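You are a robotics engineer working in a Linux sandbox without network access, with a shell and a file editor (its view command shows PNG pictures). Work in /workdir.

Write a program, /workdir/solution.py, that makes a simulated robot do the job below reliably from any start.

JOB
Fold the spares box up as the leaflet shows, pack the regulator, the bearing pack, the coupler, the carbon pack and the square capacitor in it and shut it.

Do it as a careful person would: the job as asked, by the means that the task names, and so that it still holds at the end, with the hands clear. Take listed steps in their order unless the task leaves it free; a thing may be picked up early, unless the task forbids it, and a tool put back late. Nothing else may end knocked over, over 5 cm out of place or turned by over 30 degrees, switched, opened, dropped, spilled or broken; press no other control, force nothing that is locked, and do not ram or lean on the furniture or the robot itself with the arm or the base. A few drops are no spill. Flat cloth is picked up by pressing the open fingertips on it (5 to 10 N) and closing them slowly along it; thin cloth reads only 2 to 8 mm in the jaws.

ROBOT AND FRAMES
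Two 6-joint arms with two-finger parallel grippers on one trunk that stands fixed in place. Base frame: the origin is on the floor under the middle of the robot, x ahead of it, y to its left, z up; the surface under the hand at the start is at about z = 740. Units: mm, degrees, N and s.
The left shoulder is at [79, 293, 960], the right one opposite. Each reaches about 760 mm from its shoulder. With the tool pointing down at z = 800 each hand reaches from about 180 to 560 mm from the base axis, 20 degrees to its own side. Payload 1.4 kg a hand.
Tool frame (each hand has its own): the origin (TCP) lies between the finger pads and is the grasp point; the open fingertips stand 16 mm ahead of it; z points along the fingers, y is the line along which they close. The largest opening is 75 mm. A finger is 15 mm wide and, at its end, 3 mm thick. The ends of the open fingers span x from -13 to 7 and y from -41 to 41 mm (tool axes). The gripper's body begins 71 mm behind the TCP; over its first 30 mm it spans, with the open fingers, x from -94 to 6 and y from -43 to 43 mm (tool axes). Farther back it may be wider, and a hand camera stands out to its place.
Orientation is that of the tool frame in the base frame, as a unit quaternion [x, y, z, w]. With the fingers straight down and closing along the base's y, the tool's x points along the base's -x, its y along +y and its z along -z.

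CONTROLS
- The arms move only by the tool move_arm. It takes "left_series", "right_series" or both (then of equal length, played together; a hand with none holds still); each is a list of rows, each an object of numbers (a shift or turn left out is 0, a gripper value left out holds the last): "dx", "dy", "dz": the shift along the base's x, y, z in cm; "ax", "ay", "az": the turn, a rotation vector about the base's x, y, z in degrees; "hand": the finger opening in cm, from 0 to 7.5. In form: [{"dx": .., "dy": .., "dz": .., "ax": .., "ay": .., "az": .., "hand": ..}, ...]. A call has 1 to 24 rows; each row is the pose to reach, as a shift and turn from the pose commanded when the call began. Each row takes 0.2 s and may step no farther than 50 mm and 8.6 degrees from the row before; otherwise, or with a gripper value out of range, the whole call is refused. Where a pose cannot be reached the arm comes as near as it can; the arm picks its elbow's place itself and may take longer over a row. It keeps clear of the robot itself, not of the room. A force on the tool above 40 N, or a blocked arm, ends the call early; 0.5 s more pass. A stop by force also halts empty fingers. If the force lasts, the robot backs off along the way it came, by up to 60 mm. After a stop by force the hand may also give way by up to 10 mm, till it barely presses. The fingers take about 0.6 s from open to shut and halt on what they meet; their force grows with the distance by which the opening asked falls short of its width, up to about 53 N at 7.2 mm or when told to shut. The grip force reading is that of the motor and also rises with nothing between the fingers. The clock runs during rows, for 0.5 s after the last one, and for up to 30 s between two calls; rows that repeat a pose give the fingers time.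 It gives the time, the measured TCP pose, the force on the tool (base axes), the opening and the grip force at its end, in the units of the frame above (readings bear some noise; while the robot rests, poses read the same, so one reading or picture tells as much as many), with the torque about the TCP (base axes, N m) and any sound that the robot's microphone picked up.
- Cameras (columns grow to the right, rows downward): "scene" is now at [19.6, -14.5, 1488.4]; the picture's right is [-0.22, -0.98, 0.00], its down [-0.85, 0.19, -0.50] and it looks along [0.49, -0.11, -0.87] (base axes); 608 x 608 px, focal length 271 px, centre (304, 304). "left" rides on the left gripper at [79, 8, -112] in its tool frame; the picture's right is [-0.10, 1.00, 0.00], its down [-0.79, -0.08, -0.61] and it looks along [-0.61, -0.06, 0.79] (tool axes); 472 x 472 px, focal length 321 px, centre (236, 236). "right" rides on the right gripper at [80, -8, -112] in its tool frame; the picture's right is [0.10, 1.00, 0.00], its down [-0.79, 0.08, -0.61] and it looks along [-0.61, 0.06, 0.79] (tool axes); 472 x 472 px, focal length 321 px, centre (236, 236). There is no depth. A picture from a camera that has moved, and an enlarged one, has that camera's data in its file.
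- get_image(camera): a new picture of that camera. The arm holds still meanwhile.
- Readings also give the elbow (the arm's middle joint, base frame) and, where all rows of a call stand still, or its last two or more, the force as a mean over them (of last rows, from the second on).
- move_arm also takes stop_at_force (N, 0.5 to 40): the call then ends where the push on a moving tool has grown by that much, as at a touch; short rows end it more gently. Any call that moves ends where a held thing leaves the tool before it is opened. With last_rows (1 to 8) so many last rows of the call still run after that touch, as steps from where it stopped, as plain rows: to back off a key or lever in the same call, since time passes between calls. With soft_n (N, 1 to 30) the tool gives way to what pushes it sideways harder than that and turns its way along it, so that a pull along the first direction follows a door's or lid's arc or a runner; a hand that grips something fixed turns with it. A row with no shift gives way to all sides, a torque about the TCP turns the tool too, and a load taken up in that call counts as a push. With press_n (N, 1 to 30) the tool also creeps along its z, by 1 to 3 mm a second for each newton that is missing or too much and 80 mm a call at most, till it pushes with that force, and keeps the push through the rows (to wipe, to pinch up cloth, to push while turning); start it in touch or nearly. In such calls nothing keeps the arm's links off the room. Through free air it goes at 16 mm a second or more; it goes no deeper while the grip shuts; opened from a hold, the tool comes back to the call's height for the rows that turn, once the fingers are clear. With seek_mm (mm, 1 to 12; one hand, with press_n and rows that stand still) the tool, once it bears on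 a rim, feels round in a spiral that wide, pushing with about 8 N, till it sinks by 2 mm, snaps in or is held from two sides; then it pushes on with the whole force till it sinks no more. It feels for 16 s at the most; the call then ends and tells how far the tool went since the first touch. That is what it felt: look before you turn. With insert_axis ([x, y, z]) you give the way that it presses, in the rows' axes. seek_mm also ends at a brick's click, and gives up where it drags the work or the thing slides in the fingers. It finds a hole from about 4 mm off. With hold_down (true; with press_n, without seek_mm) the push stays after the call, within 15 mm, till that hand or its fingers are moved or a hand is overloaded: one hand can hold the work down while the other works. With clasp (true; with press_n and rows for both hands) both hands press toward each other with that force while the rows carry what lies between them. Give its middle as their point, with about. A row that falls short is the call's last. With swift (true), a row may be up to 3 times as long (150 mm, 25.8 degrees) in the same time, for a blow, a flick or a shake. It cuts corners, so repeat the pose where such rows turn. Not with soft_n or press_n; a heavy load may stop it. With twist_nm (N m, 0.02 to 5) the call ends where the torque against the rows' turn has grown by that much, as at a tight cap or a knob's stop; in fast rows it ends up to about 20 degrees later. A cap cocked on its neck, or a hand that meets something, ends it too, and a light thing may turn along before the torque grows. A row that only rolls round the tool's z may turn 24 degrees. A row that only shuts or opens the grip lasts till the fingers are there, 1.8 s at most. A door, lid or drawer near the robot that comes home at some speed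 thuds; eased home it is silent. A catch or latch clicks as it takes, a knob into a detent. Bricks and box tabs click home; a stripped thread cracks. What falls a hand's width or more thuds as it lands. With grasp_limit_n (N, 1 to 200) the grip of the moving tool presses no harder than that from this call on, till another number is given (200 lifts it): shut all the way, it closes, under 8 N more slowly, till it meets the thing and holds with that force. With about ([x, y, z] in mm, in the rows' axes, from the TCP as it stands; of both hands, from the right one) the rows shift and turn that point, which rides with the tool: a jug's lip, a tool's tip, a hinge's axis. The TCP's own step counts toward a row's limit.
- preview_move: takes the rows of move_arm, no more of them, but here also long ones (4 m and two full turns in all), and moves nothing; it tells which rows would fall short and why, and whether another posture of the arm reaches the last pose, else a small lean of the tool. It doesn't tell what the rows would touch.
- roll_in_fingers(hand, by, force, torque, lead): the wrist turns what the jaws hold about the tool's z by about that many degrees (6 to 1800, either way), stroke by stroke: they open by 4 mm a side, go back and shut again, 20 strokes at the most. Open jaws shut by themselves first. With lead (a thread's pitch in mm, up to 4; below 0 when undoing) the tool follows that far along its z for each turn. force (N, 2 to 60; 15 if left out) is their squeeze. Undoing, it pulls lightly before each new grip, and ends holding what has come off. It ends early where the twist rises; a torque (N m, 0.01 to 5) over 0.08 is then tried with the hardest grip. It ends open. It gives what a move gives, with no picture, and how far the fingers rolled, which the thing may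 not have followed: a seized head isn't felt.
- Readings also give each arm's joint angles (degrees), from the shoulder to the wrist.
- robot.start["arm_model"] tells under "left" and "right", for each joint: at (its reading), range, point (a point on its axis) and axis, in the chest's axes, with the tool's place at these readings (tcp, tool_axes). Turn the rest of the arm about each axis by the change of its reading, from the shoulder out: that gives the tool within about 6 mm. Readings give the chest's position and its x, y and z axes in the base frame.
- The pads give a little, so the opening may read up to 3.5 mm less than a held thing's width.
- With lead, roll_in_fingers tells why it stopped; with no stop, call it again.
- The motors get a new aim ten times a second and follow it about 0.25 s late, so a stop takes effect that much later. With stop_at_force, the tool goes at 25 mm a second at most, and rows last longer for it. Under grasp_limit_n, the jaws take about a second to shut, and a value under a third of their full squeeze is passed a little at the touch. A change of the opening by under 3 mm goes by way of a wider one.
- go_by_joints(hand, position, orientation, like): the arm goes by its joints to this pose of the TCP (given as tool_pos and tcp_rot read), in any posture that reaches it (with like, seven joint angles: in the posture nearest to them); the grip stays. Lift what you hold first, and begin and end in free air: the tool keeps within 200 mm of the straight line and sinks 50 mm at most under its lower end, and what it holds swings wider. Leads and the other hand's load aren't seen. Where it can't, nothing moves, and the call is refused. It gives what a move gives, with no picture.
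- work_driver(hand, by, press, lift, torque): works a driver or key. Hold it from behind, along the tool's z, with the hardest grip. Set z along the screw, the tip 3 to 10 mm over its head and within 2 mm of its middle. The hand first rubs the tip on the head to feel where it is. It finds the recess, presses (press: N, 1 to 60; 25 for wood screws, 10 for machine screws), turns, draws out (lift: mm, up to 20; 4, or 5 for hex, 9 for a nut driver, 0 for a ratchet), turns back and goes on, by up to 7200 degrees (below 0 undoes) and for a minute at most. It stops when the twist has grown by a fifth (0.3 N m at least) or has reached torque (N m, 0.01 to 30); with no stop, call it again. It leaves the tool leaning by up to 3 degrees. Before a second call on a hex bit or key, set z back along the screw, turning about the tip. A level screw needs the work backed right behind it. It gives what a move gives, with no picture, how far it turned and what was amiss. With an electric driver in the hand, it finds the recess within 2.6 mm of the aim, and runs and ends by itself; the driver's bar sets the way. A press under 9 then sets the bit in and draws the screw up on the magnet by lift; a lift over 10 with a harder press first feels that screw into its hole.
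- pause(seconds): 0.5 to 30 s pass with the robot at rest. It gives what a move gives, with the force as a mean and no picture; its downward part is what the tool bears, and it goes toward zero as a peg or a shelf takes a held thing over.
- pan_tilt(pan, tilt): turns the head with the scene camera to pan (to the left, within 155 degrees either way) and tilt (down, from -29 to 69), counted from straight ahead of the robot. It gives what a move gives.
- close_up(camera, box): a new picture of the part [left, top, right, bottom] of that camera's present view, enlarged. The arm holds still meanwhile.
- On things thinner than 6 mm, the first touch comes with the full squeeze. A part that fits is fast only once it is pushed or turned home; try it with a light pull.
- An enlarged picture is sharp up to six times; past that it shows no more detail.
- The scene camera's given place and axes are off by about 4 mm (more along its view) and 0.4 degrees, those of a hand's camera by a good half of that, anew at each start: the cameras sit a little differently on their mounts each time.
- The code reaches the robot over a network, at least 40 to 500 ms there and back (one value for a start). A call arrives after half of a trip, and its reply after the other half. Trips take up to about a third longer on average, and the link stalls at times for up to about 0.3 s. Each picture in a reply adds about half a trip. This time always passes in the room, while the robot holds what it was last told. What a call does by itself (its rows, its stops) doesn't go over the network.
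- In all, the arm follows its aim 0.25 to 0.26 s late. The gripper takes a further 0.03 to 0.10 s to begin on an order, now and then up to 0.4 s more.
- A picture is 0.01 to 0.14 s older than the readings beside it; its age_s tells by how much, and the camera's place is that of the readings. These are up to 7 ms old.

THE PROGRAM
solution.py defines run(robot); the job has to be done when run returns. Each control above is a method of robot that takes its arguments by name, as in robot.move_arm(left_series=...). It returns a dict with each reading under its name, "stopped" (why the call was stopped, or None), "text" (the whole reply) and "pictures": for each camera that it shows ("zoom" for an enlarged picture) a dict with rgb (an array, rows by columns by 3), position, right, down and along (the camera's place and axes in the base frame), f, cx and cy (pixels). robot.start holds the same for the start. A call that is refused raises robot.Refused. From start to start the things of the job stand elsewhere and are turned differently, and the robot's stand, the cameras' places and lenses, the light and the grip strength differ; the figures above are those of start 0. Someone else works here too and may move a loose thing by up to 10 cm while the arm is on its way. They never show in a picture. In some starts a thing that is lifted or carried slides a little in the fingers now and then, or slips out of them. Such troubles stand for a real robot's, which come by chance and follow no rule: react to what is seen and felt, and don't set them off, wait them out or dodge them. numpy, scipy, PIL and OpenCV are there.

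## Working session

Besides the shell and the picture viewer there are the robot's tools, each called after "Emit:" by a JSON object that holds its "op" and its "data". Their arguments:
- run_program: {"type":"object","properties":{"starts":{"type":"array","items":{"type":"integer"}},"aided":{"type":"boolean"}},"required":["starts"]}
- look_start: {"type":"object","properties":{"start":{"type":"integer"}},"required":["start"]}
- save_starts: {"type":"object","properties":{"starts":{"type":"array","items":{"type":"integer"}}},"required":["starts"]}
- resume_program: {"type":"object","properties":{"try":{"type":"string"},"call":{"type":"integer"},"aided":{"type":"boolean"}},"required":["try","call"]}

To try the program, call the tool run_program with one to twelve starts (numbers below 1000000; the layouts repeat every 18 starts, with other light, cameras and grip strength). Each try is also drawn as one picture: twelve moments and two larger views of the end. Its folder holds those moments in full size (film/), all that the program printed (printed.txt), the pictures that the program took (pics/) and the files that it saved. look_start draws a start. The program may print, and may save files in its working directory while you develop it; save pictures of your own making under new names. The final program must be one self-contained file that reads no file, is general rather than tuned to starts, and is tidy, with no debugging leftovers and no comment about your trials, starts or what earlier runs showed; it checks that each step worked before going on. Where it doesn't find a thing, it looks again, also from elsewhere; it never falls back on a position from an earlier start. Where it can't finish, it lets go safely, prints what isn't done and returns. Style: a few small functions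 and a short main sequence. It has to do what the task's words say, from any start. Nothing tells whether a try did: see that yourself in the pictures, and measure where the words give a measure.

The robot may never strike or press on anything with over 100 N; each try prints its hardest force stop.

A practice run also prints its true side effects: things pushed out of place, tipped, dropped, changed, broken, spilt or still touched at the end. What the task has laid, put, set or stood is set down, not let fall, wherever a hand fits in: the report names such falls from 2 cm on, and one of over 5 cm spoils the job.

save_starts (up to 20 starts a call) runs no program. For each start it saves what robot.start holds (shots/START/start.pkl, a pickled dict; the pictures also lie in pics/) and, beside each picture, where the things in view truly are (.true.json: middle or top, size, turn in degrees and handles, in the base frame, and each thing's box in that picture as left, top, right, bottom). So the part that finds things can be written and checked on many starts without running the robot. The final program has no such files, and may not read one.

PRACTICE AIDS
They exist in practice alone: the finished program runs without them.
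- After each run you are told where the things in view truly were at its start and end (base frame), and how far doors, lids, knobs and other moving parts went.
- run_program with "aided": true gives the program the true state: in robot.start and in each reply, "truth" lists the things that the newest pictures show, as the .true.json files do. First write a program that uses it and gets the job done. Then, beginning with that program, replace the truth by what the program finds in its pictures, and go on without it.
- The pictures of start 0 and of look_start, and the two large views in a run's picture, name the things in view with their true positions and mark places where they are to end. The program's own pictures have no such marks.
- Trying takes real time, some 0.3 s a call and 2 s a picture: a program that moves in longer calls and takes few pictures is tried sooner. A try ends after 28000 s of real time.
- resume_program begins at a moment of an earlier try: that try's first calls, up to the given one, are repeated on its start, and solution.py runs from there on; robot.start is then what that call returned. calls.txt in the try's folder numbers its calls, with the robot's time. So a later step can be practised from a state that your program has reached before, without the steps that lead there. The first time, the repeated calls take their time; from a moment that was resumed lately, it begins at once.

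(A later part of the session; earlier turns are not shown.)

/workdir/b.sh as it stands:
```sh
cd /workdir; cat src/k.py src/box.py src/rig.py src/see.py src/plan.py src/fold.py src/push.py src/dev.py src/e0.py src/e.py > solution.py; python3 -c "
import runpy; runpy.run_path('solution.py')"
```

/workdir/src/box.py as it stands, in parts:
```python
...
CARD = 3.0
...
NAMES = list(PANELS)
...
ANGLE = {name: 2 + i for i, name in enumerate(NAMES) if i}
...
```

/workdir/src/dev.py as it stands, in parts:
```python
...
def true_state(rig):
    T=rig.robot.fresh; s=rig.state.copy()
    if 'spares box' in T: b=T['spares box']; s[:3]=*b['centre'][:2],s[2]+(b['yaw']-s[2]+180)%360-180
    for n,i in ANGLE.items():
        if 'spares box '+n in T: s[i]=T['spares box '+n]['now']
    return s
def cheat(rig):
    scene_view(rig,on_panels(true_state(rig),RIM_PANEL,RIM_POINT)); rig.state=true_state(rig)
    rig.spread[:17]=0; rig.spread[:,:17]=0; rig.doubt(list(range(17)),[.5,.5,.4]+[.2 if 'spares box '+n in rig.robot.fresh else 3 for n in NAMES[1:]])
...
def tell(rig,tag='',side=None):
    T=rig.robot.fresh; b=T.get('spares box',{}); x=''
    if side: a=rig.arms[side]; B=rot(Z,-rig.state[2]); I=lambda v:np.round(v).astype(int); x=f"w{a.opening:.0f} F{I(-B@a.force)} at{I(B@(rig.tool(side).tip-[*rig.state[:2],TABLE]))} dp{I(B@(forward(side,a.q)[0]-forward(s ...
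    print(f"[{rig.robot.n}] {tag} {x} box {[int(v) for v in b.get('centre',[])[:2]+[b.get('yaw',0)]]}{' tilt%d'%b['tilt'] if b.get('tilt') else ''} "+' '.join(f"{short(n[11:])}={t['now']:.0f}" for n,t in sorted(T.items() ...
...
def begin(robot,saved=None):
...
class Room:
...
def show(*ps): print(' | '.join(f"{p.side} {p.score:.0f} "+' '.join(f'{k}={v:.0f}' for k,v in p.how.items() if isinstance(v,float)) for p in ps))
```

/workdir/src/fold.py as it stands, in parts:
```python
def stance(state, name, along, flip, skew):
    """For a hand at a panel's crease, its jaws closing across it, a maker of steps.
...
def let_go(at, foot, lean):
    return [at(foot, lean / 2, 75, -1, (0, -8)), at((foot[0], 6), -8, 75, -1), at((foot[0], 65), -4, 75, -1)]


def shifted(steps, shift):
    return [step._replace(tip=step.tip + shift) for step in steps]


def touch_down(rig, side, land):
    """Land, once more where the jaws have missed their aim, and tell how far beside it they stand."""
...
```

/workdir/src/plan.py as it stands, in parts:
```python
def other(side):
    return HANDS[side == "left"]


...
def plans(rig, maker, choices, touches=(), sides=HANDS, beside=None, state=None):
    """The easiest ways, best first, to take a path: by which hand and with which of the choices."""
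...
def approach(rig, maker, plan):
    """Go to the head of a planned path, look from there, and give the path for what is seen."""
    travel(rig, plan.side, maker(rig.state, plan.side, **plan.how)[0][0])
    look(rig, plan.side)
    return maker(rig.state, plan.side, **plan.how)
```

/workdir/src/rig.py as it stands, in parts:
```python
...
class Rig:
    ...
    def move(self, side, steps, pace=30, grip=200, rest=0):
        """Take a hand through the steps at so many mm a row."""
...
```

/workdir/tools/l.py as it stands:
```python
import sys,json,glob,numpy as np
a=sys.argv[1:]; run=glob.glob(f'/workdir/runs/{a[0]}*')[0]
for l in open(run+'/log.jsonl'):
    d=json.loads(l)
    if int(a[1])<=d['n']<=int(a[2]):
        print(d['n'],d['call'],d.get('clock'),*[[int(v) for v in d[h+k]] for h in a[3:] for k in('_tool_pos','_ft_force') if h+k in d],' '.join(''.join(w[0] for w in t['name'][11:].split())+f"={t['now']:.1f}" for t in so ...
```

```bash
cd /workdir && cat src/see.py src/plan.py
```

```text
class View:
    """One picture with its camera, whose place is corrected by the estimated errors."""

    def __init__(self, rig, camera, picture):
        self.camera, self.rgb, self.f = camera, np.asarray(picture["rgb"]), picture["f"]
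        self.centre = np.array([picture["cx"], picture["cy"]]) - 0.5
        self.eye = np.array(picture["position"], float)
        self.axes = np.array([picture["right"], picture["down"], picture["along"]]).T
        self.q = {side: rig.arms[side].q for side in HANDS}
        self.balls = {side: balls(side, rig.joints(side), rig.arms[side].opening) for side in HANDS}
        if camera in HANDS:
            tip, axes = forward(camera, self.q[camera])[:2]
            self.eye, self.axes = (self.eye - tip) @ axes, axes.T @ self.axes
        smooth = cv2.GaussianBlur(self.rgb.astype(np.float32), (0, 0), 0.8)
        self.light = smooth.sum(2) + 20
        self.brown = (smooth[..., 0] - smooth[..., 2]) / self.light

    def pose(self, state):
        error = state[ERROR[self.camera]]
        if self.camera == "scene":
            return self.eye + error[:3], turn(error[3:]) @ self.axes
        tip, axes = forward(self.camera, self.q[self.camera] + error)[:2]
        return tip + axes @ self.eye, axes @ self.axes

    def project(self, state, points):
        eye, axes = self.pose(state)
        local = (points - eye) @ axes
        return self.centre + self.f * local[..., :2] / np.maximum(local[..., 2:], 1)

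    def hidden(self, state):
        """The pixels that the robot itself may cover."""
        mask = np.zeros(self.light.shape, np.uint8)
        eye, axes = self.pose(state)
        for side, (centres, radii) in self.balls.items():
            for centre, radius in zip(centres, radii):
                if side != self.camera and (centre - eye) @ axes[:, 2] > radius + 15:
                    ring = self.project(state, centre + (radius + 8) * SPHERE)
                    cv2.fillConvexPoly(mask, cv2.convexHull(ring.astype(np.int32)), 1)
        if self.camera == "scene":
            plate = np.c_[span(-70, 162, -415, 415), np.full(4, 893)]
            cv2.fillConvexPoly(mask, self.project(state, plate).astype(np.int32), 1)
        else:
            dark = cv2.morphologyEx((self.light < 190).astype(np.uint8), cv2.MORPH_OPEN, np.ones((7, 7)))
            mask |= cv2.dilate(dark, np.ones((9, 9)))
        return mask


SPHERE = unit(np.array([p for p in np.ndindex(4, 4, 4)]) - 1.5)
FINGER_BALLS = np.array([[0, 2, -7, 7], [-8, 4, -28, 14], [-22, 8, -58, 24], [-65, 8, -72, 20]])
HAND_BALLS = np.array([[-14, 24, -102, 26], [-14, -24, -102, 26], [-74, 24, -102, 26], [-74, -24, -102, 26],
                       [-44, 0, -140, 34], [80, 0, -128, 24], [40, 0, -130, 14]])


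def balls(side, q, width):
    """Centres and radii of balls that cover an arm, fingers first."""
    tip, R, points, axes = forward(side, q)
    centres = [tip + R @ (x, y * s, z) + R[..., 1] * np.asarray(width)[..., None] * s / 2
               for x, y, z, _ in FINGER_BALLS for s in (1, -1)]
    centres += [tip + R @ ball[:3] for ball in HAND_BALLS]
    shoulder, elbow, wrist, hub = (points[..., i, :] for i in range(1, 5))
    centres += [hub, hub - 60 * axes[..., 4, :], wrist + 25 * axes[..., 3, :], wrist - 25 * axes[..., 3, :]]
    centres += [wrist + (elbow - wrist) * t for t in (0.2, 0.4, 0.6, 0.8, 1)]
    centres += [elbow + (shoulder - elbow) * t for t in (0.25, 0.5, 0.75, 1)]
    radii = np.r_[FINGER_BALLS[:, 3].repeat(2), HAND_BALLS[:, 3], 36, 38, 38, 38, 42, 45, 50, 60, 65, 50, 50, 50, 55]
    return np.stack(centres, -2), radii


def sample(image, pixels, outside):
    pixels = pixels.astype(np.float32)
    return cv2.remap(image, pixels[..., 0], pixels[..., 1], cv2.INTER_LINEAR, borderValue=outside)


def visible_rim(view, state):
    """The rim points in sight, each on the face that forms the outline, with its normal in the picture."""
    eye = view.pose(state)[0]
    at = lambda shift: on_panels(state, RIM_PANEL, RIM_POINT + shift)
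    middle = at(0)
    sight = unit(middle - eye)
    outward = unit(np.cross(at(np.cross(Z, RIM_NORMAL)) - middle, sight))
    outward *= np.sign(((at(RIM_NORMAL) - middle) * outward).sum(1))[:, None]
    up = ((at(Z) - middle) * outward).sum(1)[:, None]
    ahead = ((at(RIM_NORMAL) - middle) * outward).sum(1)[:, None]
    shift = CARD / 2 * np.where(RIM_CUT[:, None], np.sign(up) * Z, up * Z + ahead * RIM_NORMAL)
    point = at(shift)
    pixels = view.project(state, point)
    normal = unit(view.project(state, point + outward) - pixels + 1e-9)
    first = np.minimum(*[card_hits(state, eye, point + outward * mm).min(0) for mm in (0.7, 3.5)])
    return RIM_POINT + shift, pixels, normal, first


def match_rim(view, state, hidden, reach):
    """Pairs of a point on the card's outline and the edge found for it within so many pixels."""
    flat, pixels, normal, behind = visible_rim(view, state)
    along = np.arange(-reach - 1, reach + 1.1, 0.5)
    line = pixels[:, None] + along[:, None] * normal[:, None]
    brown = np.where(sample(hidden, line, 1) > 0, np.nan, sample(view.brown, line, np.nan))
    drop = np.nan_to_num(brown[:, :-4] - brown[:, 4:])
    found = (drop.max(1) > 0.03) & np.isinf(behind) & ~np.isnan(brown[:, len(along) // 2])
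    edge = pixels + along[drop.argmax(1) + 2, None] * normal
    return RIM_PANEL[found], flat[found], edge[found], normal[found]


def fit(rig, views):
    """Update the state so that the card's outline lies on the edges in the pictures."""
    prior, weight = rig.state.copy(), np.linalg.inv(rig.spread)
    state, masks = prior.copy(), [view.hidden(prior) for view in views]
    for reach in (30, 22, 15, 10, 7, 5, 3, 3):
        matches = [match_rim(view, state, mask, reach) for view, mask in zip(views, masks)]
        miss = lambda s: np.concatenate([((view.project(s, on_panels(s, panel, flat)) - edge) * normal).sum(1)
                                         for view, (panel, flat, edge, normal) in zip(views, matches)])
        base = miss(state)
        slope = np.array([(miss(state + 0.01 * e) - base) / 0.01 for e in np.eye(len(state))]).T
        change = np.zeros(len(state))
        for scale in np.geomspace(reach, max(0.7, reach / 8), 6):
            trust = slope.T / (1 + ((base + slope @ change) / scale) ** 2) / max(3, reach) ** 2
            change = np.linalg.solve(trust @ slope + weight, weight @ (prior - state) - trust @ base)
        state += change
    rig.state, rig.spread = state, np.linalg.inv(trust @ slope + weight)
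    return np.sum(np.abs(base + slope @ change) < 1.5)


def scene_view(rig, points):
    """An enlarged picture from the head that holds these points."""
    pixels = rig.overview.project(rig.state, points)
    size = len(rig.overview.rgb)
    side = int(np.clip(np.ptp(pixels, axis=0).max() + 24, size / 6, size))
    left, top = np.clip((pixels.min(0) + pixels.max(0) - side) / 2, 0, size - side).astype(int).tolist()
    reply = rig.robot.close_up(camera="scene", box=[left, top, left + side, top + side])
    return View(rig, "scene", reply["pictures"]["zoom"])


def look(rig, *cameras):
    views = []
    for camera in cameras:
        if camera == "scene":
            views.append(scene_view(rig, on_panels(rig.state, RIM_PANEL, RIM_POINT)))
        else:
            rig.doubt(ERROR[camera], [0.2, 0.2, 0.2, 0.35, 0.35, 0.35])
            views.append(View(rig, camera, rig.robot.get_image(camera=camera)["pictures"][camera]))
    return fit(rig, views)


def other(side):
    return HANDS[side == "left"]


def to_block(points, low, high):
    return np.linalg.norm(points - np.clip(points, low, high), axis=-1)


def freedom(rig, side, q, width, avoid=None, beside=None):
    """The least room, in mm, that an arm has at these joint angles: to the robot, the room and what it must avoid."""
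    centres, radii = balls(side, q, width)
    room = np.minimum(to_block(centres[..., :-4, :], (-70, -410, 880), (156, 410, 893)) - 22 - radii[:-4],
                      rig.room.distance(centres[..., :-4, :]) - radii[:-4]).min(-1)
    room = np.minimum(room, 3 * (centres[..., 4:, 2] - TABLE - radii[4:] + 5).min(-1))
    for spots, size in filter(None, (avoid, beside)):
        gaps = cdist(centres.reshape(-1, 3), spots) - size
        room = np.minimum(room, (gaps.min(1).reshape(centres.shape[:-1]) - radii).min(-1))
    return room


def card_spots(state, but=()):
    """The rims of the raised panels, as things to keep clear of."""
    spots = on_panels(state, RIM_PANEL[::3], RIM_POINT[::3])
    keep = (spots[:, 2] > TABLE + 8) & ~np.isin(RIM_PANEL[::3], [NAMES.index(name) for name in but])
    return (spots[keep], -6) if keep.any() else None


def postures(side, steps):
    """Joint angles, their slack and the openings along a path, or along many paths at once."""
    tips, axes = (np.stack(np.broadcast_arrays(*(step[i] for step in steps)), -2 - i) for i in (0, 1))
    return *inverse(side, tips, axes), np.array([step.width for step in steps], float)


def ease(rig, side, steps, avoid=None, beside=None):
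    """How easily an arm takes a path, from 0 (just so) to 20 (with room to spare)."""
    q, slack, widths = postures(side, steps)
    return np.minimum(np.minimum(2 * (slack - 2), freedom(rig, side, q, widths, avoid, beside)).min(-1), 20)


def swept(side, steps):
    q, _, widths = postures(side, steps)
    centres, radii = balls(side, q, widths)
    return centres.reshape(-1, 3), np.tile(radii, len(steps))


Plan = namedtuple("Plan", "score side how")
DISLIKE = dict(along=0.03, skew=0.4, lean=0.15, sway=0.15, first=0.02, last=0.04, x=0.03, y=0.03)


def plans(rig, maker, choices, touches=(), sides=HANDS, beside=None, state=None):
    """The easiest ways, best first, to take a path: by which hand and with which of the choices."""
    state = rig.state if state is None else state
    table = np.array(list(product(*choices.values())), float)
    cost = np.abs(table) @ [DISLIKE.get(name, 0) for name in choices]
    found = []
    for side in sides:
        steps = sum(maker(state, side, **dict(zip(choices, table.T))), [])
        scores = ease(rig, side, steps[::2], card_spots(state, touches), beside) - cost
        found += [Plan(scores[i], side, dict(zip(choices, table[i]))) for i in np.argsort(-scores)[:5]]
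    return sorted(found, key=lambda plan: -plan.score)


def standing(rig, side):
    return balls(side, rig.joints(side), rig.arms[side].opening)


def raised(step, by):
    return step._replace(tip=step.tip + by * Z, force=np.zeros(3))


def travel(rig, side, goal):
    """Take a hand through free air to a pose, by the lowest way that is clear."""
    start, end = rig.joints(side), inverse(side, goal.tip, goal.axes)[0]
    ways, shares = [], np.r_[1:12, 11.6, 11.9, 12][:, None] / 12
    for lift, swing in product((0, 6, 12, 20, 30, 42), (0, 15, 35)):
        detour = np.array([swing * np.sign(BASE[side][1]), -lift, -lift / 4, lift / 2, 0, 0])
        q = start + (end - start) * (1 - np.cos(np.pi * shares)) / 2 + detour * np.sin(np.pi * shares)
        q = np.clip(q, Q_LOW + 2, Q_HIGH - 2)
        room = freedom(rig, side, q, np.full(len(q), goal.width), card_spots(rig.state), standing(rig, other(side)))
        ways.append((np.sum(np.minimum(room - 25, 0) ** 2) + lift + swing, q))
    q = min(ways, key=lambda way: way[0])[1]
    rig.move(side, [Step(*forward(side, row)[:2], goal.width) for row in q], pace=40)
    rig.arms[side].learn_friction()


def park(rig, side):
    q = np.array([8 * np.sign(BASE[side][1]) - 15, -25, 15, 55, 0, 0])
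    travel(rig, side, Step(*forward(side, q)[:2], rig.arms[side].width))


def approach(rig, maker, plan):
    """Go to the head of a planned path, look from there, and give the path for what is seen."""
    travel(rig, plan.side, maker(rig.state, plan.side, **plan.how)[0][0])
    look(rig, plan.side)
    return maker(rig.state, plan.side, **plan.how)
```

```bash
cd /workdir && cat src/fold.py src/push.py src/dev.py src/e0.py src/e.py
```

```text
def stance(state, name, along, flip, skew):
    """For a hand at a panel's crease, its jaws closing across it, a maker of steps.

    A step puts a fingertip (1 the outer, -1 the inner, 0 between them) so far out from the crease and so far up.
    """
    parent, out, crease, outline = PANELS[name]
    R, t = panel_frames(state)[parent]
    axis = np.cross(out, Z)
    middle = out * crease + axis * (np.array(outline) @ axis[:2])[np.array(outline) @ out[:2] > crease + depth_of(name) - 1].mean()
    origin = t + (middle + np.multiply.outer(along, axis) + np.multiply.outer(np.abs(skew), Z / 10)) @ R.T
    upright = rot(out, skew) @ rot(Z, flip) @ np.c_[-axis, out, -Z]
    plane = R @ np.c_[out, Z]

    def step(place, lean, width, finger=0, force=(0, 0), gap=None):
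        place = place - polar(finger * (width if gap is None else gap) / 2, -lean)
        return Step(origin + plane @ place, R @ rot(axis, -lean) @ upright, width, plane @ force)
    return step


def polar(radius, degrees):
    return radius * np.array([np.cos(np.radians(degrees)), np.sin(np.radians(degrees))])


def depth_of(name):
    _, out, crease, outline = PANELS[name]
    return max(np.array(outline) @ out[:2]) - crease


def squeeze_shapes(depth, pin, bite, angles, most_lean):
    """Fold angle, lean and opening at which jaws pinned beside the crease hold the flap, as far as they can."""
    for angle in angles:
        face = polar(CARD / 2, angle - 90) + (pin, -CARD / 2)
        edge, tip = polar(depth, angle) + face, polar(depth - bite, angle) + face
        lean = heading(edge) - np.degrees(np.arcsin(min(1, bite / np.hypot(*edge))))
        lean = heading(tip) if angle - heading(tip) > 90 else lean
        if lean > most_lean or edge @ polar(1, lean) < 5:
            return
        yield angle, -lean, max(edge @ polar(1, lean), tip @ polar(1, lean))


def heading(v):
    return np.degrees(np.arctan2(v[..., 1], v[..., 0]))


STANCES = dict(along=(-50, -25, 0, 25, 50), flip=(0, 180), skew=(0, 6, -6, 13, -13, 20, -20))
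PRESS = (0, -25)


def let_go(at, foot, lean):
    return [at(foot, lean / 2, 75, -1, (0, -8)), at((foot[0], 6), -8, 75, -1), at((foot[0], 65), -4, 75, -1)]


def shifted(steps, shift):
    return [step._replace(tip=step.tip + shift) for step in steps]


def touch_down(rig, side, land):
    """Land, once more where the jaws have missed their aim, and tell how far beside it they stand."""
    lead = np.zeros(3)
    for _ in range(4):
        rig.move(side, shifted(land[-2:], lead), 7)
        miss = (rig.tool(side).tip - land[-1].tip) * (1, 1, 0)
        lead -= 0.8 * miss
        print(f"miss {miss @ land[-1].axes[:, 1]:.1f}", end=" ")
        if abs(miss @ land[-1].axes[:, 1]) < 1.8:
            break
    return miss


def peel_path(state, side, name, depth, width=64, **how):
    """Clamp a flat flap between a fingertip at its edge and one that pins the card, and tip it up."""
    at, foot = stance(state, name, **how), (depth + 3 - width, CARD / 2)
    return ([at((depth + 3, up), 6, 75, 1) for up in (55, 9, -CARD / 2)],
            [at((foot[0] + i, foot[1]), lean, width - 4 - 3.2 * i, -1, (0, -30), width - i)
             for i, lean in enumerate((-3, -10, -19, -31))], let_go(at, foot, -31))


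def peel(rig, name, depth, plan, lean=3):
    side, arm, path = plan.side, rig.arms[plan.side], partial(peel_path, name=name, depth=depth)
    shift = touch_down(rig, side, approach(rig, path, plan)[0])
    edge = partial(stance(rig.state, name, **plan.how), (depth + 3, -CARD / 2), finger=1, force=(0, -30))
    while arm.grip < 14 and arm.opening > depth:
        steps = [edge(lean, arm.width), edge(lean, arm.width - 3.2)]
        rig.move(side, shifted(steps, shift), 12, grip=GRIP, rest=1)
        print(f"{lean:.1f}:{arm.opening:.0f}/{arm.grip}", end=" ")
        lean -= np.interp(arm.grip, (1, 3, 7), (1, 0.6, 0.4))
    _, roll, leave = path(rig.state, side, width=arm.opening, **plan.how)
    for step in roll:
        rig.move(side, shifted([step], shift), 10, grip=GRIP)
        tell(rig, f'g{arm.grip}', side)
    rig.move(side, shifted(leave, shift), 20)
GRIP=28


def squeeze_path(state, side, name, depth, angle, peak, **how):
    """Pin the card beside the crease with one fingertip and roll the flap over toward it with the other."""
    at, edge = stance(state, name, **how), polar(depth, angle)
    pin = min(75 - 6 - edge[0], depth + 8)
    bite = min(edge[1], depth - 0.6 * pin)
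    shapes = list(squeeze_shapes(depth, pin, bite, np.linspace(angle, peak, 100), 40))
    shapes = [shapes[i] for i in np.linspace(0, len(shapes) - 1, 11).astype(int)]
    foot, lean = (-pin, CARD / 2), 2 if bite == edge[1] else -4
    start = min(lean, shapes[0][1] + 2)
    land = [at((-pin, up), lean, 75, -1) for up in (max(55, edge[1] + 20), 12, CARD / 2)]
    roll = [at(foot, lean, 75, -1, PRESS), at(foot, start, 75, -1, PRESS),
            at(foot, start, shapes[0][2] - 6, -1, PRESS, shapes[0][2])]
    roll += [at(foot, lean, width - np.interp(a + lean, (40, 70), (8, 2.5)), -1, PRESS, width) for a, lean, width in shapes]
    return land, roll, let_go(at, foot, shapes[-1][1])


def slide_path(state, side, name, place, **how):
    """Pinch a standing wall and slide the box by it to another place."""
    ats = [stance(between, name, **how) for between in np.linspace(state, np.r_[place, state[3:]], 7)]
    out = polar(40, state[ANGLE[name]])[0]
    return ([ats[0]((out, 80), 0, 45), ats[0]((out, 18), 0, 45), ats[0]((out / 2, 18), 0, 15), ats[0]((0, 18), 0, 0)],
            [at((0, 24), 0, 0) for at in ats],
            [ats[-1]((0, 18), 0, 0), ats[-1]((2, 18), 0, 40), ats[-1]((2, 80), 0, 40)])


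def slide(rig, name, place):
    path = partial(slide_path, name=name, place=place)
    plan = plans(rig, path, STANCES, [name])[0]
    for steps in approach(rig, path, plan):
        rig.move(plan.side, steps, 12, grip=30, rest=2)
    rig.state[PLACE] = place
    rig.doubt(PLACE, [6, 6, 3])


DOWN = np.diag([-1.0, 1, -1])
SHUT_FINGERS = np.array([(x, y * (2.5 + up / 7), -up) for up in np.arange(0, 50, 4.0)
                         for x in (6, -6 - 0.9 * up) for y in (1, -1)])


def leaning(side, point, lean, sway=0):
    """The turn that makes hanging fingers at a point lean away from the shoulder and sway across that."""
    way = heading(point - BASE[side])
    return rot(Z, way) @ rot(Y, -lean) @ rot(X, sway) @ rot(Z, -way)


def with_angles(state, angles):
    state = state.copy()
    state[[ANGLE[name] for name in angles]] = list(angles.values())
    return state


def hold_path(state, side, x, y, roll, lean, sway):
    """Shut fingers come down on the floor of the box."""
    R, t = panel_frames(state)["floor"]
    spot = t + np.stack([x, y, x * 0 + CARD / 2], -1) @ R.T
    hold = Step(spot, leaning(side, spot, lean, sway) @ rot(Z, heading(spot - BASE[side]) + roll) @ DOWN, 0)
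    return [raised(hold, 75), raised(hold, 10), hold],


HOLDS = dict(x=(-50, 0, 50), y=(-110, -50, 0, 55, 150), roll=(-80, 0, 80), lean=(0, 15, 30, 42), sway=(-20, 0, 20))


def plan_with_hold(rig, maker, choices, touches, state=None):
    """The easiest plan for one hand that leaves the other room to hold the box down."""
    state = rig.state if state is None else state
    pairs = []
    for work in plans(rig, maker, choices, touches, state=state)[:6]:
        beside = swept(work.side, sum(maker(state, work.side, **work.how), [])[::2])
        pairs.append((work, plans(rig, hold_path, HOLDS, (), [other(work.side)], beside, state)[0]))
        if pairs[-1][1].score > min(8, work.score):
            break
    return max(pairs, key=lambda pair: min(plan.score for plan in pair))


@contextmanager
def held_down(rig, hold):
    above, near, down = hold_path(rig.state, hold.side, **hold.how)[0]
    park(rig, other(hold.side))
    travel(rig, hold.side, above)
    rig.move(hold.side, [near, down._replace(force=-3 * Z)], 12)
    rig.move(hold.side, [down._replace(tip=rig.tool(hold.side).tip, force=-18 * Z)], 12)
    yield
    rig.move(hold.side, [down, above], 15)


def ear_path(state, side, name, peak, first, last, lean, sway):
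    """Shut fingers come down behind an ear and push it round its crease, low down and tips first."""
    _, out, crease, outline = PANELS[name]
    path = []
    for angle in np.linspace(state[ANGLE[name]] - 22, peak, 9):
        R, t = panel_frames(with_angles(state, {name: angle}))[name]
        spot, push = t + R @ (out * (crease + 44) + (103 * np.sign(outline[0][0]), 0, -CARD / 2)), R[:, 2]
        axes = leaning(side, spot, lean, sway) @ rot(Z, heading(-push) + first + (last - first) * max(0, angle) / peak) @ DOWN
        ahead = np.degrees(np.arcsin(axes[..., :2, 2] @ push[:2]))
        axes = rot(np.cross(push, Z), np.maximum(0, np.interp(angle, (35, 90), (14, -25)) - ahead)) @ axes
        corners = SHUT_FINGERS @ np.swapaxes(axes, -1, -2)
        leading = np.where(corners[..., 2] < 34, corners @ R @ (Z - 0.5 * out), -99).argmax(-1)
        lead = np.einsum("...ij,...j->...i", axes, SHUT_FINGERS[leading])
        force = push * np.interp(angle - state[ANGLE[name]], (0, 15), (0, 1.2))
        path.append(Step((spot - lead) * (1, 1, 0) + (TABLE + 13) * Z, axes, 0, force))
    return [raised(path[0], 60)], path, [raised(step, 0) for step in path[:2:-2]] + [raised(path[3], 60)]


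EAR_PUSHES = dict(first=(-80, -30, 30, 80), last=(-110, -55, 0, 55, 110), lean=(-28, -14, 0, 12, 24), sway=(-22, 0, 22))


def fold_ear(rig, name, peak=128):
    path = partial(ear_path, name=name, peak=peak)
    work, hold = plan_with_hold(rig, path, EAR_PUSHES, (name, PANELS[name][0]))
    show(work, hold)
    with held_down(rig, hold):
        _, push, leave = approach(rig, path, work)
        rig.move(work.side, push, 10, rest=5)
        tell(rig, name, work.side)
        rig.move(work.side, leave, 20)


# ---- development only
import pickle, json, copy
np.set_printoptions(precision=1, suppress=True, linewidth=200)
class Spy:
    def __init__(s, robot, n=0): s.r=robot; s.n=n; s.start=robot.start; s.Refused=robot.Refused; s.T={}; s.log=open('log.jsonl','w'); s.marks=open('marks.pkl','wb'); s.note(robot.start)
    def note(s, r):
        s.fresh={t['name']:t for t in r.get('truth',[])}; s.T.update(s.fresh); s.last=r
    def __getattr__(s, name):
        def f(**k):
            s.n+=1; r=getattr(s.r,name)(**k)
            if name!='preview_move':
                s.note(r); [print('  SOUND',s.n,k,v) for k,v in r.items() if 'sound' in k or 'hear' in k]; d={a:v for a,v in r.items() if a!='pictures'}; d.update(n=s.n,call=name)
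                if 'rig' in s.__dict__: d['arms']={h:{a:getattr(x,a) for a in('goal','load','told','way','friction')} for h,x in s.rig.arms.items()}; d['state']=s.rig.state
                s.log.write(json.dumps(d,default=lambda a:a.tolist())+'\n'); s.log.flush()
            return r
        return f
def short(n): return ''.join(w[0] for w in n.split())
def true_state(rig):
    T=rig.robot.fresh; s=rig.state.copy()
    if 'spares box' in T: b=T['spares box']; s[:3]=*b['centre'][:2],s[2]+(b['yaw']-s[2]+180)%360-180
    for n,i in ANGLE.items():
        if 'spares box '+n in T: s[i]=T['spares box '+n]['now']
    return s
def cheat(rig):
    scene_view(rig,on_panels(true_state(rig),RIM_PANEL,RIM_POINT)); rig.state=true_state(rig)
    rig.spread[:17]=0; rig.spread[:,:17]=0; rig.doubt(list(range(17)),[.5,.5,.4]+[.2 if 'spares box '+n in rig.robot.fresh else 3 for n in NAMES[1:]])
SEEN={}
def tell(rig,tag='',side=None):
    T=rig.robot.fresh; b=T.get('spares box',{}); x=''
    if side: a=rig.arms[side]; B=rot(Z,-rig.state[2]); I=lambda v:np.round(v).astype(int); x=f"w{a.opening:.0f} F{I(-B@a.force)} at{I(B@(rig.tool(side).tip-[*rig.state[:2],TABLE]))} dp{I(B@(forward(side,a.q)[0]-forward(side,a.goal)[0]))}"
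    print(f"[{rig.robot.n}] {tag} {x} box {[int(v) for v in b.get('centre',[])[:2]+[b.get('yaw',0)]]}{' tilt%d'%b['tilt'] if b.get('tilt') else ''} "+' '.join(f"{short(n[11:])}={t['now']:.0f}" for n,t in sorted(T.items()) if abs(t.get('now',0)-SEEN.get(n,0))>.9)); SEEN.update({n:t['now'] for n,t in T.items() if abs(t.get('now',0)-SEEN.get(n,0))>.9})
def mark(rig):
    d={k:v for k,v in rig.__dict__.items() if k not in('robot','arms','overview','room')}
    pickle.dump((rig.robot.n,d,{h:a.__dict__ for h,a in rig.arms.items()},rig.overview.__dict__),rig.robot.marks); rig.robot.marks.flush()
def begin(robot,saved=None):
    rig=Rig.__new__(Rig)
    if saved:
        import glob
        f=open(glob.glob('/workdir/runs/%s*/marks.pkl'%saved[0])[0],'rb'); M={}
        try:
            while 1: m=pickle.load(f); M[m[0]]=m[1:]
        except EOFError: pass
        d,arms,ov=M[saved[1]]; rig.__dict__.update(d); rig.robot=Spy(robot,saved[1]); rig.arms={}
        for h in arms: rig.arms[h]=Arm.__new__(Arm); rig.arms[h].__dict__.update(arms[h]); rig.arms[h].friction=FRICTION.copy() if rig.arms[h].friction.ndim==1 else rig.arms[h].friction; rig.arms[h].grip=0
        rig.overview=View.__new__(View); rig.overview.__dict__.update(ov)
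    else:
        rig.__init__(Spy(robot)); rig.overview=View(rig,'scene',robot.start['pictures']['scene'])
    rig.robot.rig=rig
    return rig
_move=Rig.move
def _m(s,*a,**k):
    mark(s); r=_move(s,*a,**k); mark(s); return r
Rig.move=_m
class Room:
    def __init__(s,wall,a,b): r=2**-.5; s.U=np.array([r,r,0]); s.V=np.array([r,-r,0]); s.wall=wall; s.a=a[0]*s.V+a[1]*s.U+TABLE*Z; s.e=unit(b[0]*s.V+b[1]*s.U+TABLE*Z-s.a); s.up=unit(np.cross(s.e,Z)*.5+Z*.87); s.R=np.c_[s.e,s.up,np.cross(s.e,s.up)]
    def distance(s,p): return np.minimum(s.wall-p@s.U,to_block((p-s.a)@s.R,(0,0,0),(420,300,0)))
def show(*ps): print(' | '.join(f"{p.side} {p.score:.0f} "+' '.join(f'{k}={v:.0f}' for k,v in p.how.items() if isinstance(v,float)) for p in ps))

def fold(rig,name,goal,sides=HANDS,wait=10,D=None,along=STANCES['along'],n=6):
    D=D or depth_of(name); ang=lambda:rig.state[ANGLE[name]]+(rig.state[ANGLE['inner wall']] if name=='wall top' else 0)
    family=[m for m in NAMES if name in (m,PANELS[m][0],PANELS.get(PANELS[m][0],[0])[0])]
    for k in range(n):
        if ang()>goal-5: break
        path=partial(squeeze_path,name=name,depth=D,angle=ang(),peak=min(175,(goal+14)/.7)) if ang()>5 else partial(peel_path,name=name,depth=D)
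        p=plans(rig,path,dict(STANCES,along=along),family,sides)[0]; show(p); h=p.side
        if ang()<=5: peel(rig,name,D,p)
        else:
            land,roll,leave=approach(rig,path,p); shift=touch_down(rig,h,land)
            rig.move(h,shifted(roll,shift),12,grip=15 if ang()<20 else 25); tell(rig,f'cmdw {roll[-1].width:.0f}',h)
            if ang()>20: rig.robot.pause(seconds=wait)
            rig.move(h,shifted(leave,shift),20)
        cheat(rig); tell(rig,'    ')

def trial(rig,name,depth,how,push,N=28,sides=['right'],grip=200):
    path=partial(peel_path,name=name,depth=depth)
    plan=plans(rig,path,how,NAMES,sides)[0]; print('push',push,end=' '); show(plan); side=plan.side; arm=rig.arms[side]; lean=2.5
    if plan.score<-25: return
    approach(rig, path, plan); at=stance(rig.state, name, **plan.how); depth+=2
    shift = touch_down(rig, side, path(rig.state,side,depth=depth,**plan.how)[0])
    edge = partial(at, (depth + 3, -CARD / 2), finger=1, force=(0,-N))
    ang=lambda:sum(true_state(rig)[ANGLE[n]] for n in [name]+['inner wall']*(name=='wall top'))
    while arm.grip < 9 and arm.opening > depth:
        rig.move(side, shifted([edge(lean, arm.width), edge(lean, arm.width - 3.2)], shift), 12, grip=grip, rest=1)
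        print(f"{lean:.1f}:{arm.opening:.0f}/{arm.grip:.0f}", end=" ")
        lean -= np.interp(arm.grip, (1, 3, 7), (1, 0.6, 0.4))
    w=arm.opening; foot=(depth+3-w,1.5); print('|',end='')
    for l in (.5,2,4,6,8,10,13,17,22,30):
        rig.move(side,shifted([at(foot,lean-l,arm.width-3.2*(arm.grip<12),-1,(-push*(l<20),-N),w)],shift),12,grip=grip)
        print(f" {ang():.0f}°{arm.opening:.0f}/{arm.grip:.0f}/{arm.force[2]:.0f}",end='')
        if l>2 and ang()<2: break
    print(); rig.move(side,shifted(let_go(at,foot,lean-l),shift),20); cheat(rig); tell(rig)
    return ang()>4
def run(robot):
    rig=begin(robot,('027',141)); rig.room=Room(625,(615,-35),(690,380))
    try:
        cheat(rig); name='wall top'; depth=53.4
        for sk,fl,push in ((25,180,0),(-25,180,0),(0,180,0),(0,180,4),(0,180,7),(0,180,10)):
            if trial(rig,name,depth,dict(along=(0,),flip=(fl,),skew=(sk,)),push): break
    except Trouble as e: print(e)
```

View /workdir/start0/pics/000_scene.png

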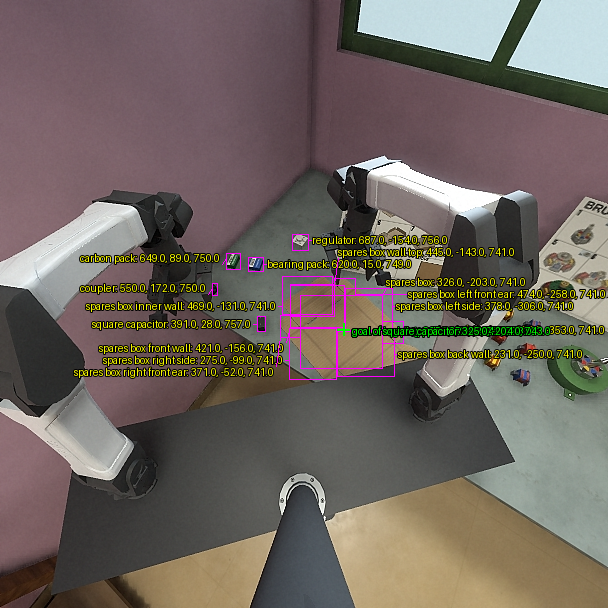

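```bash
cd /workdir && cat > src/e.py <<'EOF'

def trial(rig,name,depth,how,push,G,N=28,sides=['right'],grip=200):
    path=partial(peel_path,name=name,depth=depth)
    plan=plans(rig,path,how,NAMES,sides)[0]; print('push',push,'G',G,end=' '); show(plan); side=plan.side; arm=rig.arms[side]; lean=2.5
    if plan.score<-25: return
    approach(rig, path, plan); at=stance(rig.state, name, **plan.how); depth+=2
    shift = touch_down(rig, side, path(rig.state,side,depth=depth,**plan.how)[0])
    edge = partial(at, (depth + 3, -CARD / 2), finger=1, force=(0,-N))
    ang=lambda:sum(true_state(rig)[ANGLE[n]] for n in [name]+['inner wall']*(name=='wall top'))
    while arm.grip < 6 and arm.opening > depth:
        rig.move(side, shifted([edge(lean, arm.width), edge(lean, arm.width - 3.2)], shift), 12, grip=grip, rest=1)
        print(f"{lean:.1f}:{arm.opening:.0f}/{arm.grip:.0f}", end=" ")
        lean -= np.interp(arm.grip, (1, 3, 7), (1, 0.6, 0.4))
    w=arm.opening; foot=(depth+3-w,1.5); print('|',end='')
    for l in (0,1,2,4,6,8,10,13,17,22,27,32,38):
        rig.move(side,shifted([at(foot,lean-l,arm.width-3.2*(arm.grip<G),-1,(-push,-N),w)],shift),12,grip=grip)
        print(f" {ang():.0f}°{arm.opening:.0f}/{arm.grip:.0f}/{arm.force[2]:.0f}",end='')
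        if l>4 and ang()<2: break
    print(); tell(rig,'',side); rig.move(side,shifted(let_go(at,foot,lean-l),shift),20); cheat(rig); tell(rig)
    return ang()>4
def run(robot):
    rig=begin(robot,('027',141)); rig.room=Room(625,(615,-35),(690,380))
    try:
        cheat(rig); name='wall top'; depth=53.4
        for sk,fl,push,G in ((0,180,0,12),(0,180,6,8),(25,180,6,8),(-25,180,6,8)):
            if trial(rig,name,depth,dict(along=(0,),flip=(fl,),skew=(sk,)),push,G): break
    except Trouble as e: print(e)
EOF
sh b.sh; ls runs | tail -5
```

```text
028_start12
029_start12
030_start12
031_start12
032_start12
```

Emit:
{"op": "resume_program", "data": {"try": "027_start12", "call": 141, "aided": true}}

```text
start 12: the program ran to its end; ended at 469 s after 22 calls; force stops 1, the hardest at 40 N; side effects: none; picture: runs/033_start12/film.png
truly, at the start (base frame, mm): spares box middle [421.0, -156.0, 741.0], turned 153.0 degrees; regulator middle [669.0, -109.0, 756.0], turned -48.0 degrees; spares box inside top [420.0, -157.0, 743.0], turned 153.0 degrees; bearing pack middle [592.0, 174.0, 749.0], turned 11.0 degrees; coupler middle [712.0, -67.0, 750.0], turned 134.0 degrees; carbon pack middle [556.0, 54.0, 750.0], turned 9.0 degrees; square capacitor middle [629.0, 18.0, 757.0], turned -178.0 degrees; spares box back wall middle [373.0, -250.0, 741.0], turned to -0.0 degrees (shut 90.0, open 0.0); spares box left back ear middle [476.0, -302.0, 741.0], turned to 0.0 degrees (shut 90.0, open 0.0); spares box lid middle [327.0, -339.0, 741.0], turned to 0.0 degrees (shut 90.0, open 0.0); spares box right back ear middle [270.0, -197.0, 741.0], turned to 0.0 degrees (shut 90.0, open 0.0); spares box left side middle [524.0,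 -209.0, 741.0], turned to 0.0 degrees (shut 90.0, open 0.0); spares box right side middle [318.0, -103.0, 741.0], turned to 0.0 degrees (shut 90.0, open 0.0); spares box left lid wing middle [419.0, -390.0, 741.0], turned to 0.0 degrees (shut 90.0, open 0.0); spares box right lid wing middle [232.0, -294.0, 741.0], turned to 0.0 degrees (shut 90.0, open 0.0); spares box front wall middle [469.0, -62.0, 741.0], turned to -0.0 degrees (shut 90.0, open 0.0)
truly, at the end (base frame, mm): spares box middle [332.0, -166.0, 742.0], turned 126.0 degrees; regulator middle [669.0, -109.0, 756.0], turned -48.0 degrees; spares box inside top [331.0, -167.0, 743.0], turned 126.0 degrees; bearing pack middle [592.0, 174.0, 749.0], turned 11.0 degrees; coupler middle [712.0, -67.0, 750.0], turned 134.0 degrees; carbon pack middle [556.0, 54.0, 750.0], turned 9.0 degrees; square capacitor middle [629.0, 18.0, 757.0], turned -178.0 degrees; spares box inner wall middle [462.0, -73.0, 742.0], turned to -0.1 degrees (shut 90.0, open 0.0); spares box wall top middle [441.0, -89.0, 742.0], turned to 0.1 degrees (shut 90.0, open 0.0); spares box front wall middle [418.0, -104.0, 742.0], turned to 0.0 degrees (shut 90.0, open 0.0); spares box right front ear middle [364.0, -62.0, 769.0], turned to 73.5 degrees (shut 90.0, open 0.0); spares box left front ear middle [441.0, -169.0, 768.0], turned to 73.1 degrees (shut 90.0, open 0.0); spares box right side middle [277.0, -89.0, 766.0], turned to 83.5 degrees (shut 90.0, open 0.0); spares box left side middle [387.0, -242.0, 766.0], turned to 84.4 degrees (shut 90.0, open 0.0); spares box right back ear middle [221.0, -161.0, 768.0], turned to 69.6 degrees (shut 90.0, open 0.0); spares box left back ear middle [301.0, -273.0, 768.0], turned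 to 68.9 degrees (shut 90.0, open 0.0)
truly, parts that move: spares box back wall turns from 90 (shut) to 0 (open) degrees: -0 at the start, -0 to -0 on the way, -0 at the end; spares box left back ear turns from 90 (shut) to 0 (open) degrees: 0 at the start, 0 to 69.1 on the way, 68.9 at the end; spares box lid turns from 90 (shut) to 0 (open) degrees: 0 at the start, 0 to 0 on the way, 0 at the end; spares box right back ear turns from 90 (shut) to 0 (open) degrees: 0 at the start, 0 to 69.7 on the way, 69.6 at the end; spares box left side turns from 90 (shut) to 0 (open) degrees: 0 at the start, 0 to 84.5 on the way, 84.4 at the end; spares box right side turns from 90 (shut) to 0 (open) degrees: 0 at the start, 0 to 83.5 on the way, 83.5 at the end; spares box left lid wing turns from 90 (shut) to 0 (open) degrees: 0 at the start, 0 to 0 on the way, 0 at the end; spares box right lid wing turns from 90 (shut) to 0 (open) degrees: 0 at the start, 0 to 0 on the way, 0 at the end
push 0 G 12 right 20 along=0 flip=180 skew=0
miss -0.2 2.5:71/0 1.5:68/0 0.5:66/6 0.0:66/21 | 4°65/16/22 5°65/15/21 6°65/14/20 9°64/14/19 12°64/13/18 14°64/12/18 17°64/10/16LEFT TOOL
 1°62/0/2
[157]  w62 F[ 0 -7 -2] at[   0 -151   11] dp[0 0 0] box [332, -167, 126] lbe=69 lfe=73 ls=84 rbe=70 rfe=74 rs=83
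[159]   box [332, -166, 126] 
push 6 G 8 right 20 along=0 flip=180 skew=0
miss 4.5 the right arm was stopped: stopped in row 4 (right hand): the force on the tool passed its limit at 40 N (the readings are from after the stop); the commanded pose is now the measured one
```

```bash
cd /workdir && sed -i 's/((0,180,0,12),(0,180,6,8),(25,180,6,8),(-25,180,6,8))/((0,180,7,11),(0,180,10,11),(25,180,7,11),(-25,180,7,11))/; s/N=28/N=27/' src/e.py && sh b.sh && python3 tools/l.py 033 158 163 right | cut -c1-220
```

```text
158 move_arm 459.6 [462, -74, 820] [0, 0, -4] lbe=68.9 lfe=73.1 ls=84.4 rbe=69.6 rfe=73.5 rs=83.5
159 close_up None lbe=68.9 lfe=73.1 ls=84.4 rbe=69.6 rfe=73.5 rs=83.5
160 move_arm 463.7 [448, -80, 811] [-11, -8, 0] lbe=68.9 lfe=73.1 ls=84.4 rbe=69.6 rfe=73.5 rs=83.5
161 get_image None lbe=68.9 lfe=73.1 ls=84.4 rbe=69.6 rfe=73.5 rs=83.5
162 move_arm 467.3 [449, -81, 763] [-2, 0, 7] lbe=68.9 lfe=73.1 ls=84.4 rbe=69.6 rfe=73.5 rs=83.5
163 move_arm 469.0 [452, -79, 762] [0, 0, 1] lbe=68.9 lfe=73.1 ls=84.4 rbe=69.6 rfe=73.5 rs=83.5
```

Emit:
{"op": "resume_program", "data": {"try": "027_start12", "call": 141, "aided": true}}

```text
start 12: the program ran to its end; ended at 562 s after 83 calls; force stops 0; side effects: none; picture: runs/034_start12/film.png
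truly, at the start (base frame, mm): spares box middle [421.0, -156.0, 741.0], turned 153.0 degrees; regulator middle [669.0, -109.0, 756.0], turned -48.0 degrees; spares box inside top [420.0, -157.0, 743.0], turned 153.0 degrees; bearing pack middle [592.0, 174.0, 749.0], turned 11.0 degrees; coupler middle [712.0, -67.0, 750.0], turned 134.0 degrees; carbon pack middle [556.0, 54.0, 750.0], turned 9.0 degrees; square capacitor middle [629.0, 18.0, 757.0], turned -178.0 degrees; spares box back wall middle [373.0, -250.0, 741.0], turned to -0.0 degrees (shut 90.0, open 0.0); spares box left back ear middle [476.0, -302.0, 741.0], turned to 0.0 degrees (shut 90.0, open 0.0); spares box lid middle [327.0, -339.0, 741.0], turned to 0.0 degrees (shut 90.0, open 0.0); spares box right back ear middle [270.0, -197.0, 741.0], turned to 0.0 degrees (shut 90.0, open 0.0); spares box left side middle [524.0, -209.0, 741.0], turned to 0.0 degrees (shut 90.0, open 0.0); spares box right side middle [318.0, -103.0, 741.0], turned to 0.0 degrees (shut 90.0, open 0.0); spares box left lid wing middle [419.0, -390.0, 741.0], turned to 0.0 degrees (shut 90.0, open 0.0); spares box right lid wing middle [232.0, -294.0, 741.0], turned to 0.0 degrees (shut 90.0, open 0.0); spares box front wall middle [469.0, -62.0, 741.0], turned to -0.0 degrees (shut 90.0, open 0.0)
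truly, at the end (base frame, mm): spares box middle [290.0, -202.0, 742.0], turned 127.0 degrees; regulator middle [669.0, -109.0, 756.0], turned -48.0 degrees; spares box inside top [288.0, -203.0, 743.0], turned 127.0 degrees; bearing pack middle [592.0, 174.0, 749.0], turned 11.0 degrees; coupler middle [712.0, -67.0, 750.0], turned 134.0 degrees; carbon pack middle [556.0, 54.0, 750.0], turned 9.0 degrees; square capacitor middle [629.0, 18.0, 757.0], turned -178.0 degrees; spares box inner wall middle [417.0, -106.0, 742.0], turned to 0.1 degrees (shut 90.0, open 0.0); spares box wall top middle [396.0, -122.0, 742.0], turned to 0.7 degrees (shut 90.0, open 0.0); spares box front wall middle [374.0, -138.0, 742.0], turned to -0.0 degrees (shut 90.0, open 0.0); spares box right front ear middle [318.0, -97.0, 769.0], turned to 73.5 degrees (shut 90.0, open 0.0); spares box left front ear middle [399.0, -203.0, 768.0], turned to 72.7 degrees (shut 90.0, open 0.0); spares box right side middle [233.0, -127.0, 766.0], turned to 83.4 degrees (shut 90.0, open 0.0); spares box left side middle [346.0, -277.0, 766.0], turned to 84.2 degrees (shut 90.0, open 0.0); spares box right back ear middle [178.0, -200.0, 768.0], turned to 69.4 degrees (shut 90.0, open 0.0); spares box left back ear middle [261.0, -310.0, 768.0], turned to 68.6 degrees (shut 90.0, open 0.0)
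truly, parts that move: spares box back wall turns from 90 (shut) to 0 (open) degrees: -0 at the start, -0 to -0 on the way, -0 at the end; spares box left back ear turns from 90 (shut) to 0 (open) degrees: 0 at the start, 0 to 69.1 on the way, 68.6 at the end; spares box lid turns from 90 (shut) to 0 (open) degrees: 0 at the start, 0 to 0 on the way, 0 at the end; spares box right back ear turns from 90 (shut) to 0 (open) degrees: 0 at the start, 0 to 69.7 on the way, 69.4 at the end; spares box left side turns from 90 (shut) to 0 (open) degrees: 0 at the start, 0 to 84.5 on the way, 84.2 at the end; spares box right side turns from 90 (shut) to 0 (open) degrees: 0 at the start, 0 to 92.2 on the way, 83.4 at the end; spares box left lid wing turns from 90 (shut) to 0 (open) degrees: 0 at the start, 0 to 0 on the way, 0 at the end; spares box right lid wing turns from 90 (shut) to 0 (open) degrees: 0 at the start, 0 to 0 on the way, 0 at the end
push 7 G 11 right 20 along=0 flip=180 skew=0
miss -0.2 2.5:72/0 1.5:69/3 0.8:68/16 | 2°68/15/14 2°68/15/14 3°68/13/13 5°68/12/13 8°67/11/12 11°67/10/12LEFT TOOL
 2°62/0/2 2°58/0/13 2°55/0/12 2°52/0/12 2°49/0/11 2°46/0/12 2°42/0/13
[161]  w42 F[  3   5 -13] at[  -1 -128   14] dp[-2 19 -9] box [326, -171, 126] lbe=69 lfe=73 ls=84 rbe=70 rfe=116 rs=92 wt=2
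[163]   box [328, -170, 126] rfe=74 rs=84
push 10 G 11 right 20 along=0 flip=180 skew=0
miss 5.6 miss -0.9 2.5:74/0 1.5:69/0 0.5:66/0 -0.5:64/8 | 2°61/13/14 2°61/10/14 2°56/4/13 4°53/4/13 6°50/6/12 8°47/4/13 10°44/4/13 12°41/7/13 0°36/0/12
[180]  w36 F[ -2   7 -12] at[   1 -128    5] dp[ 1 27 -8] box [304, -187, 126] wt=-0
[182]   box [303, -189, 126] 
push 7 G 11 right 10 along=0 flip=180 skew=25
miss 5.1 miss 2.1 miss -2.4 miss -2.4 2.5:71/0 1.5:68/1 0.5:66/0 -0.5:62/0 -1.5:62/14 | 4°62/13/17 4°62/13/17 6°62/13/16 8°62/12/15 10°61/11/15 13°61/10/15 15°57/2/14 17°53/3/13 0°49/0/12
[202]  w49 F[  1   8 -12] at[  -2 -142    8] dp[-2 16 -7] box [296, -194, 127] 
[204]   box [295, -195, 127] 
push 7 G 11 right 10 along=0 flip=180 skew=-25
miss 6.1 miss -2.6 miss -0.7 2.5:71/0 1.5:69/2 0.6:66/6 0.2:64/9 | 2°61/14/17 2°61/13/16 4°61/13/16 6°61/13/17 8°61/12/16 10°61/11/17 12°61/11/16 16°56/5/16 1°52/0/16
[222]  w52 F[ -2  10 -16] at[   2 -138    8] dp[ 1 17 -6] box [291, -201, 127] rfe=75 wt=1
[224]   box [290, -202, 127] rfe=74
```

```bash
cd /workdir
cat > src/e.py <<'EOF'

def trial(rig,name,depth,how,N=28,sides=['right'],grip=200):
    path=partial(peel_path,name=name,depth=depth)
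    plan=plans(rig,path,how,NAMES,sides)[0]; show(plan); side=plan.side; arm=rig.arms[side]; lean=2.5
    if plan.score<-25: return
    approach(rig, path, plan); at=stance(rig.state, name, **plan.how); depth+=2
    shift = touch_down(rig, side, path(rig.state,side,depth=depth,**plan.how)[0])
    edge = partial(at, (depth + 3, -CARD / 2), finger=1, force=(0,-N))
    rig.move(side, shifted([edge(lean, arm.width,force=(0,-15))], shift), 8)
    while arm.grip < 12 and arm.opening > depth:
        rig.move(side, shifted([edge(lean, arm.width), edge(lean, arm.width - 3.2)], shift), 8, grip=grip, rest=1)
        print(f"{lean:.1f}:{arm.opening:.0f}/{arm.grip:.0f}", end=" ")
        lean -= np.interp(arm.grip, (1, 3, 7), (1, 0.6, 0.4))
    w=arm.opening; foot=(depth+3-w,1.5); print('|',end='')
    for l in (5,11,11,11,11,11,11,11,11,11,11,11,11,11):
        rig.move(side,shifted([at(foot,lean-l,arm.width,-1,(0,-N),w)],shift),12,grip=grip,rest=0 if ang()<9 else 8)
        print(f" {ang():.0f}°{arm.opening:.1f}/{arm.grip:.0f}",end='')
        if ang()<2: break
    print(' N',arm.force[2]); rig.move(side,shifted(let_go(at,foot,lean-l),shift),20); cheat(rig)
def run(robot):
    rig=begin(robot,('027',141)); rig.room=Room(625,(615,-35),(690,380))
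    try:
        cheat(rig); name='wall top'; depth=53.4
        for sk in (0,20,-20,33,-33):
            trial(rig,name,depth,dict(along=(0,),flip=(180,),skew=(sk,)))
    except Trouble as e: print(e)
EOF
sh b.sh
```

```text
(no output)
```

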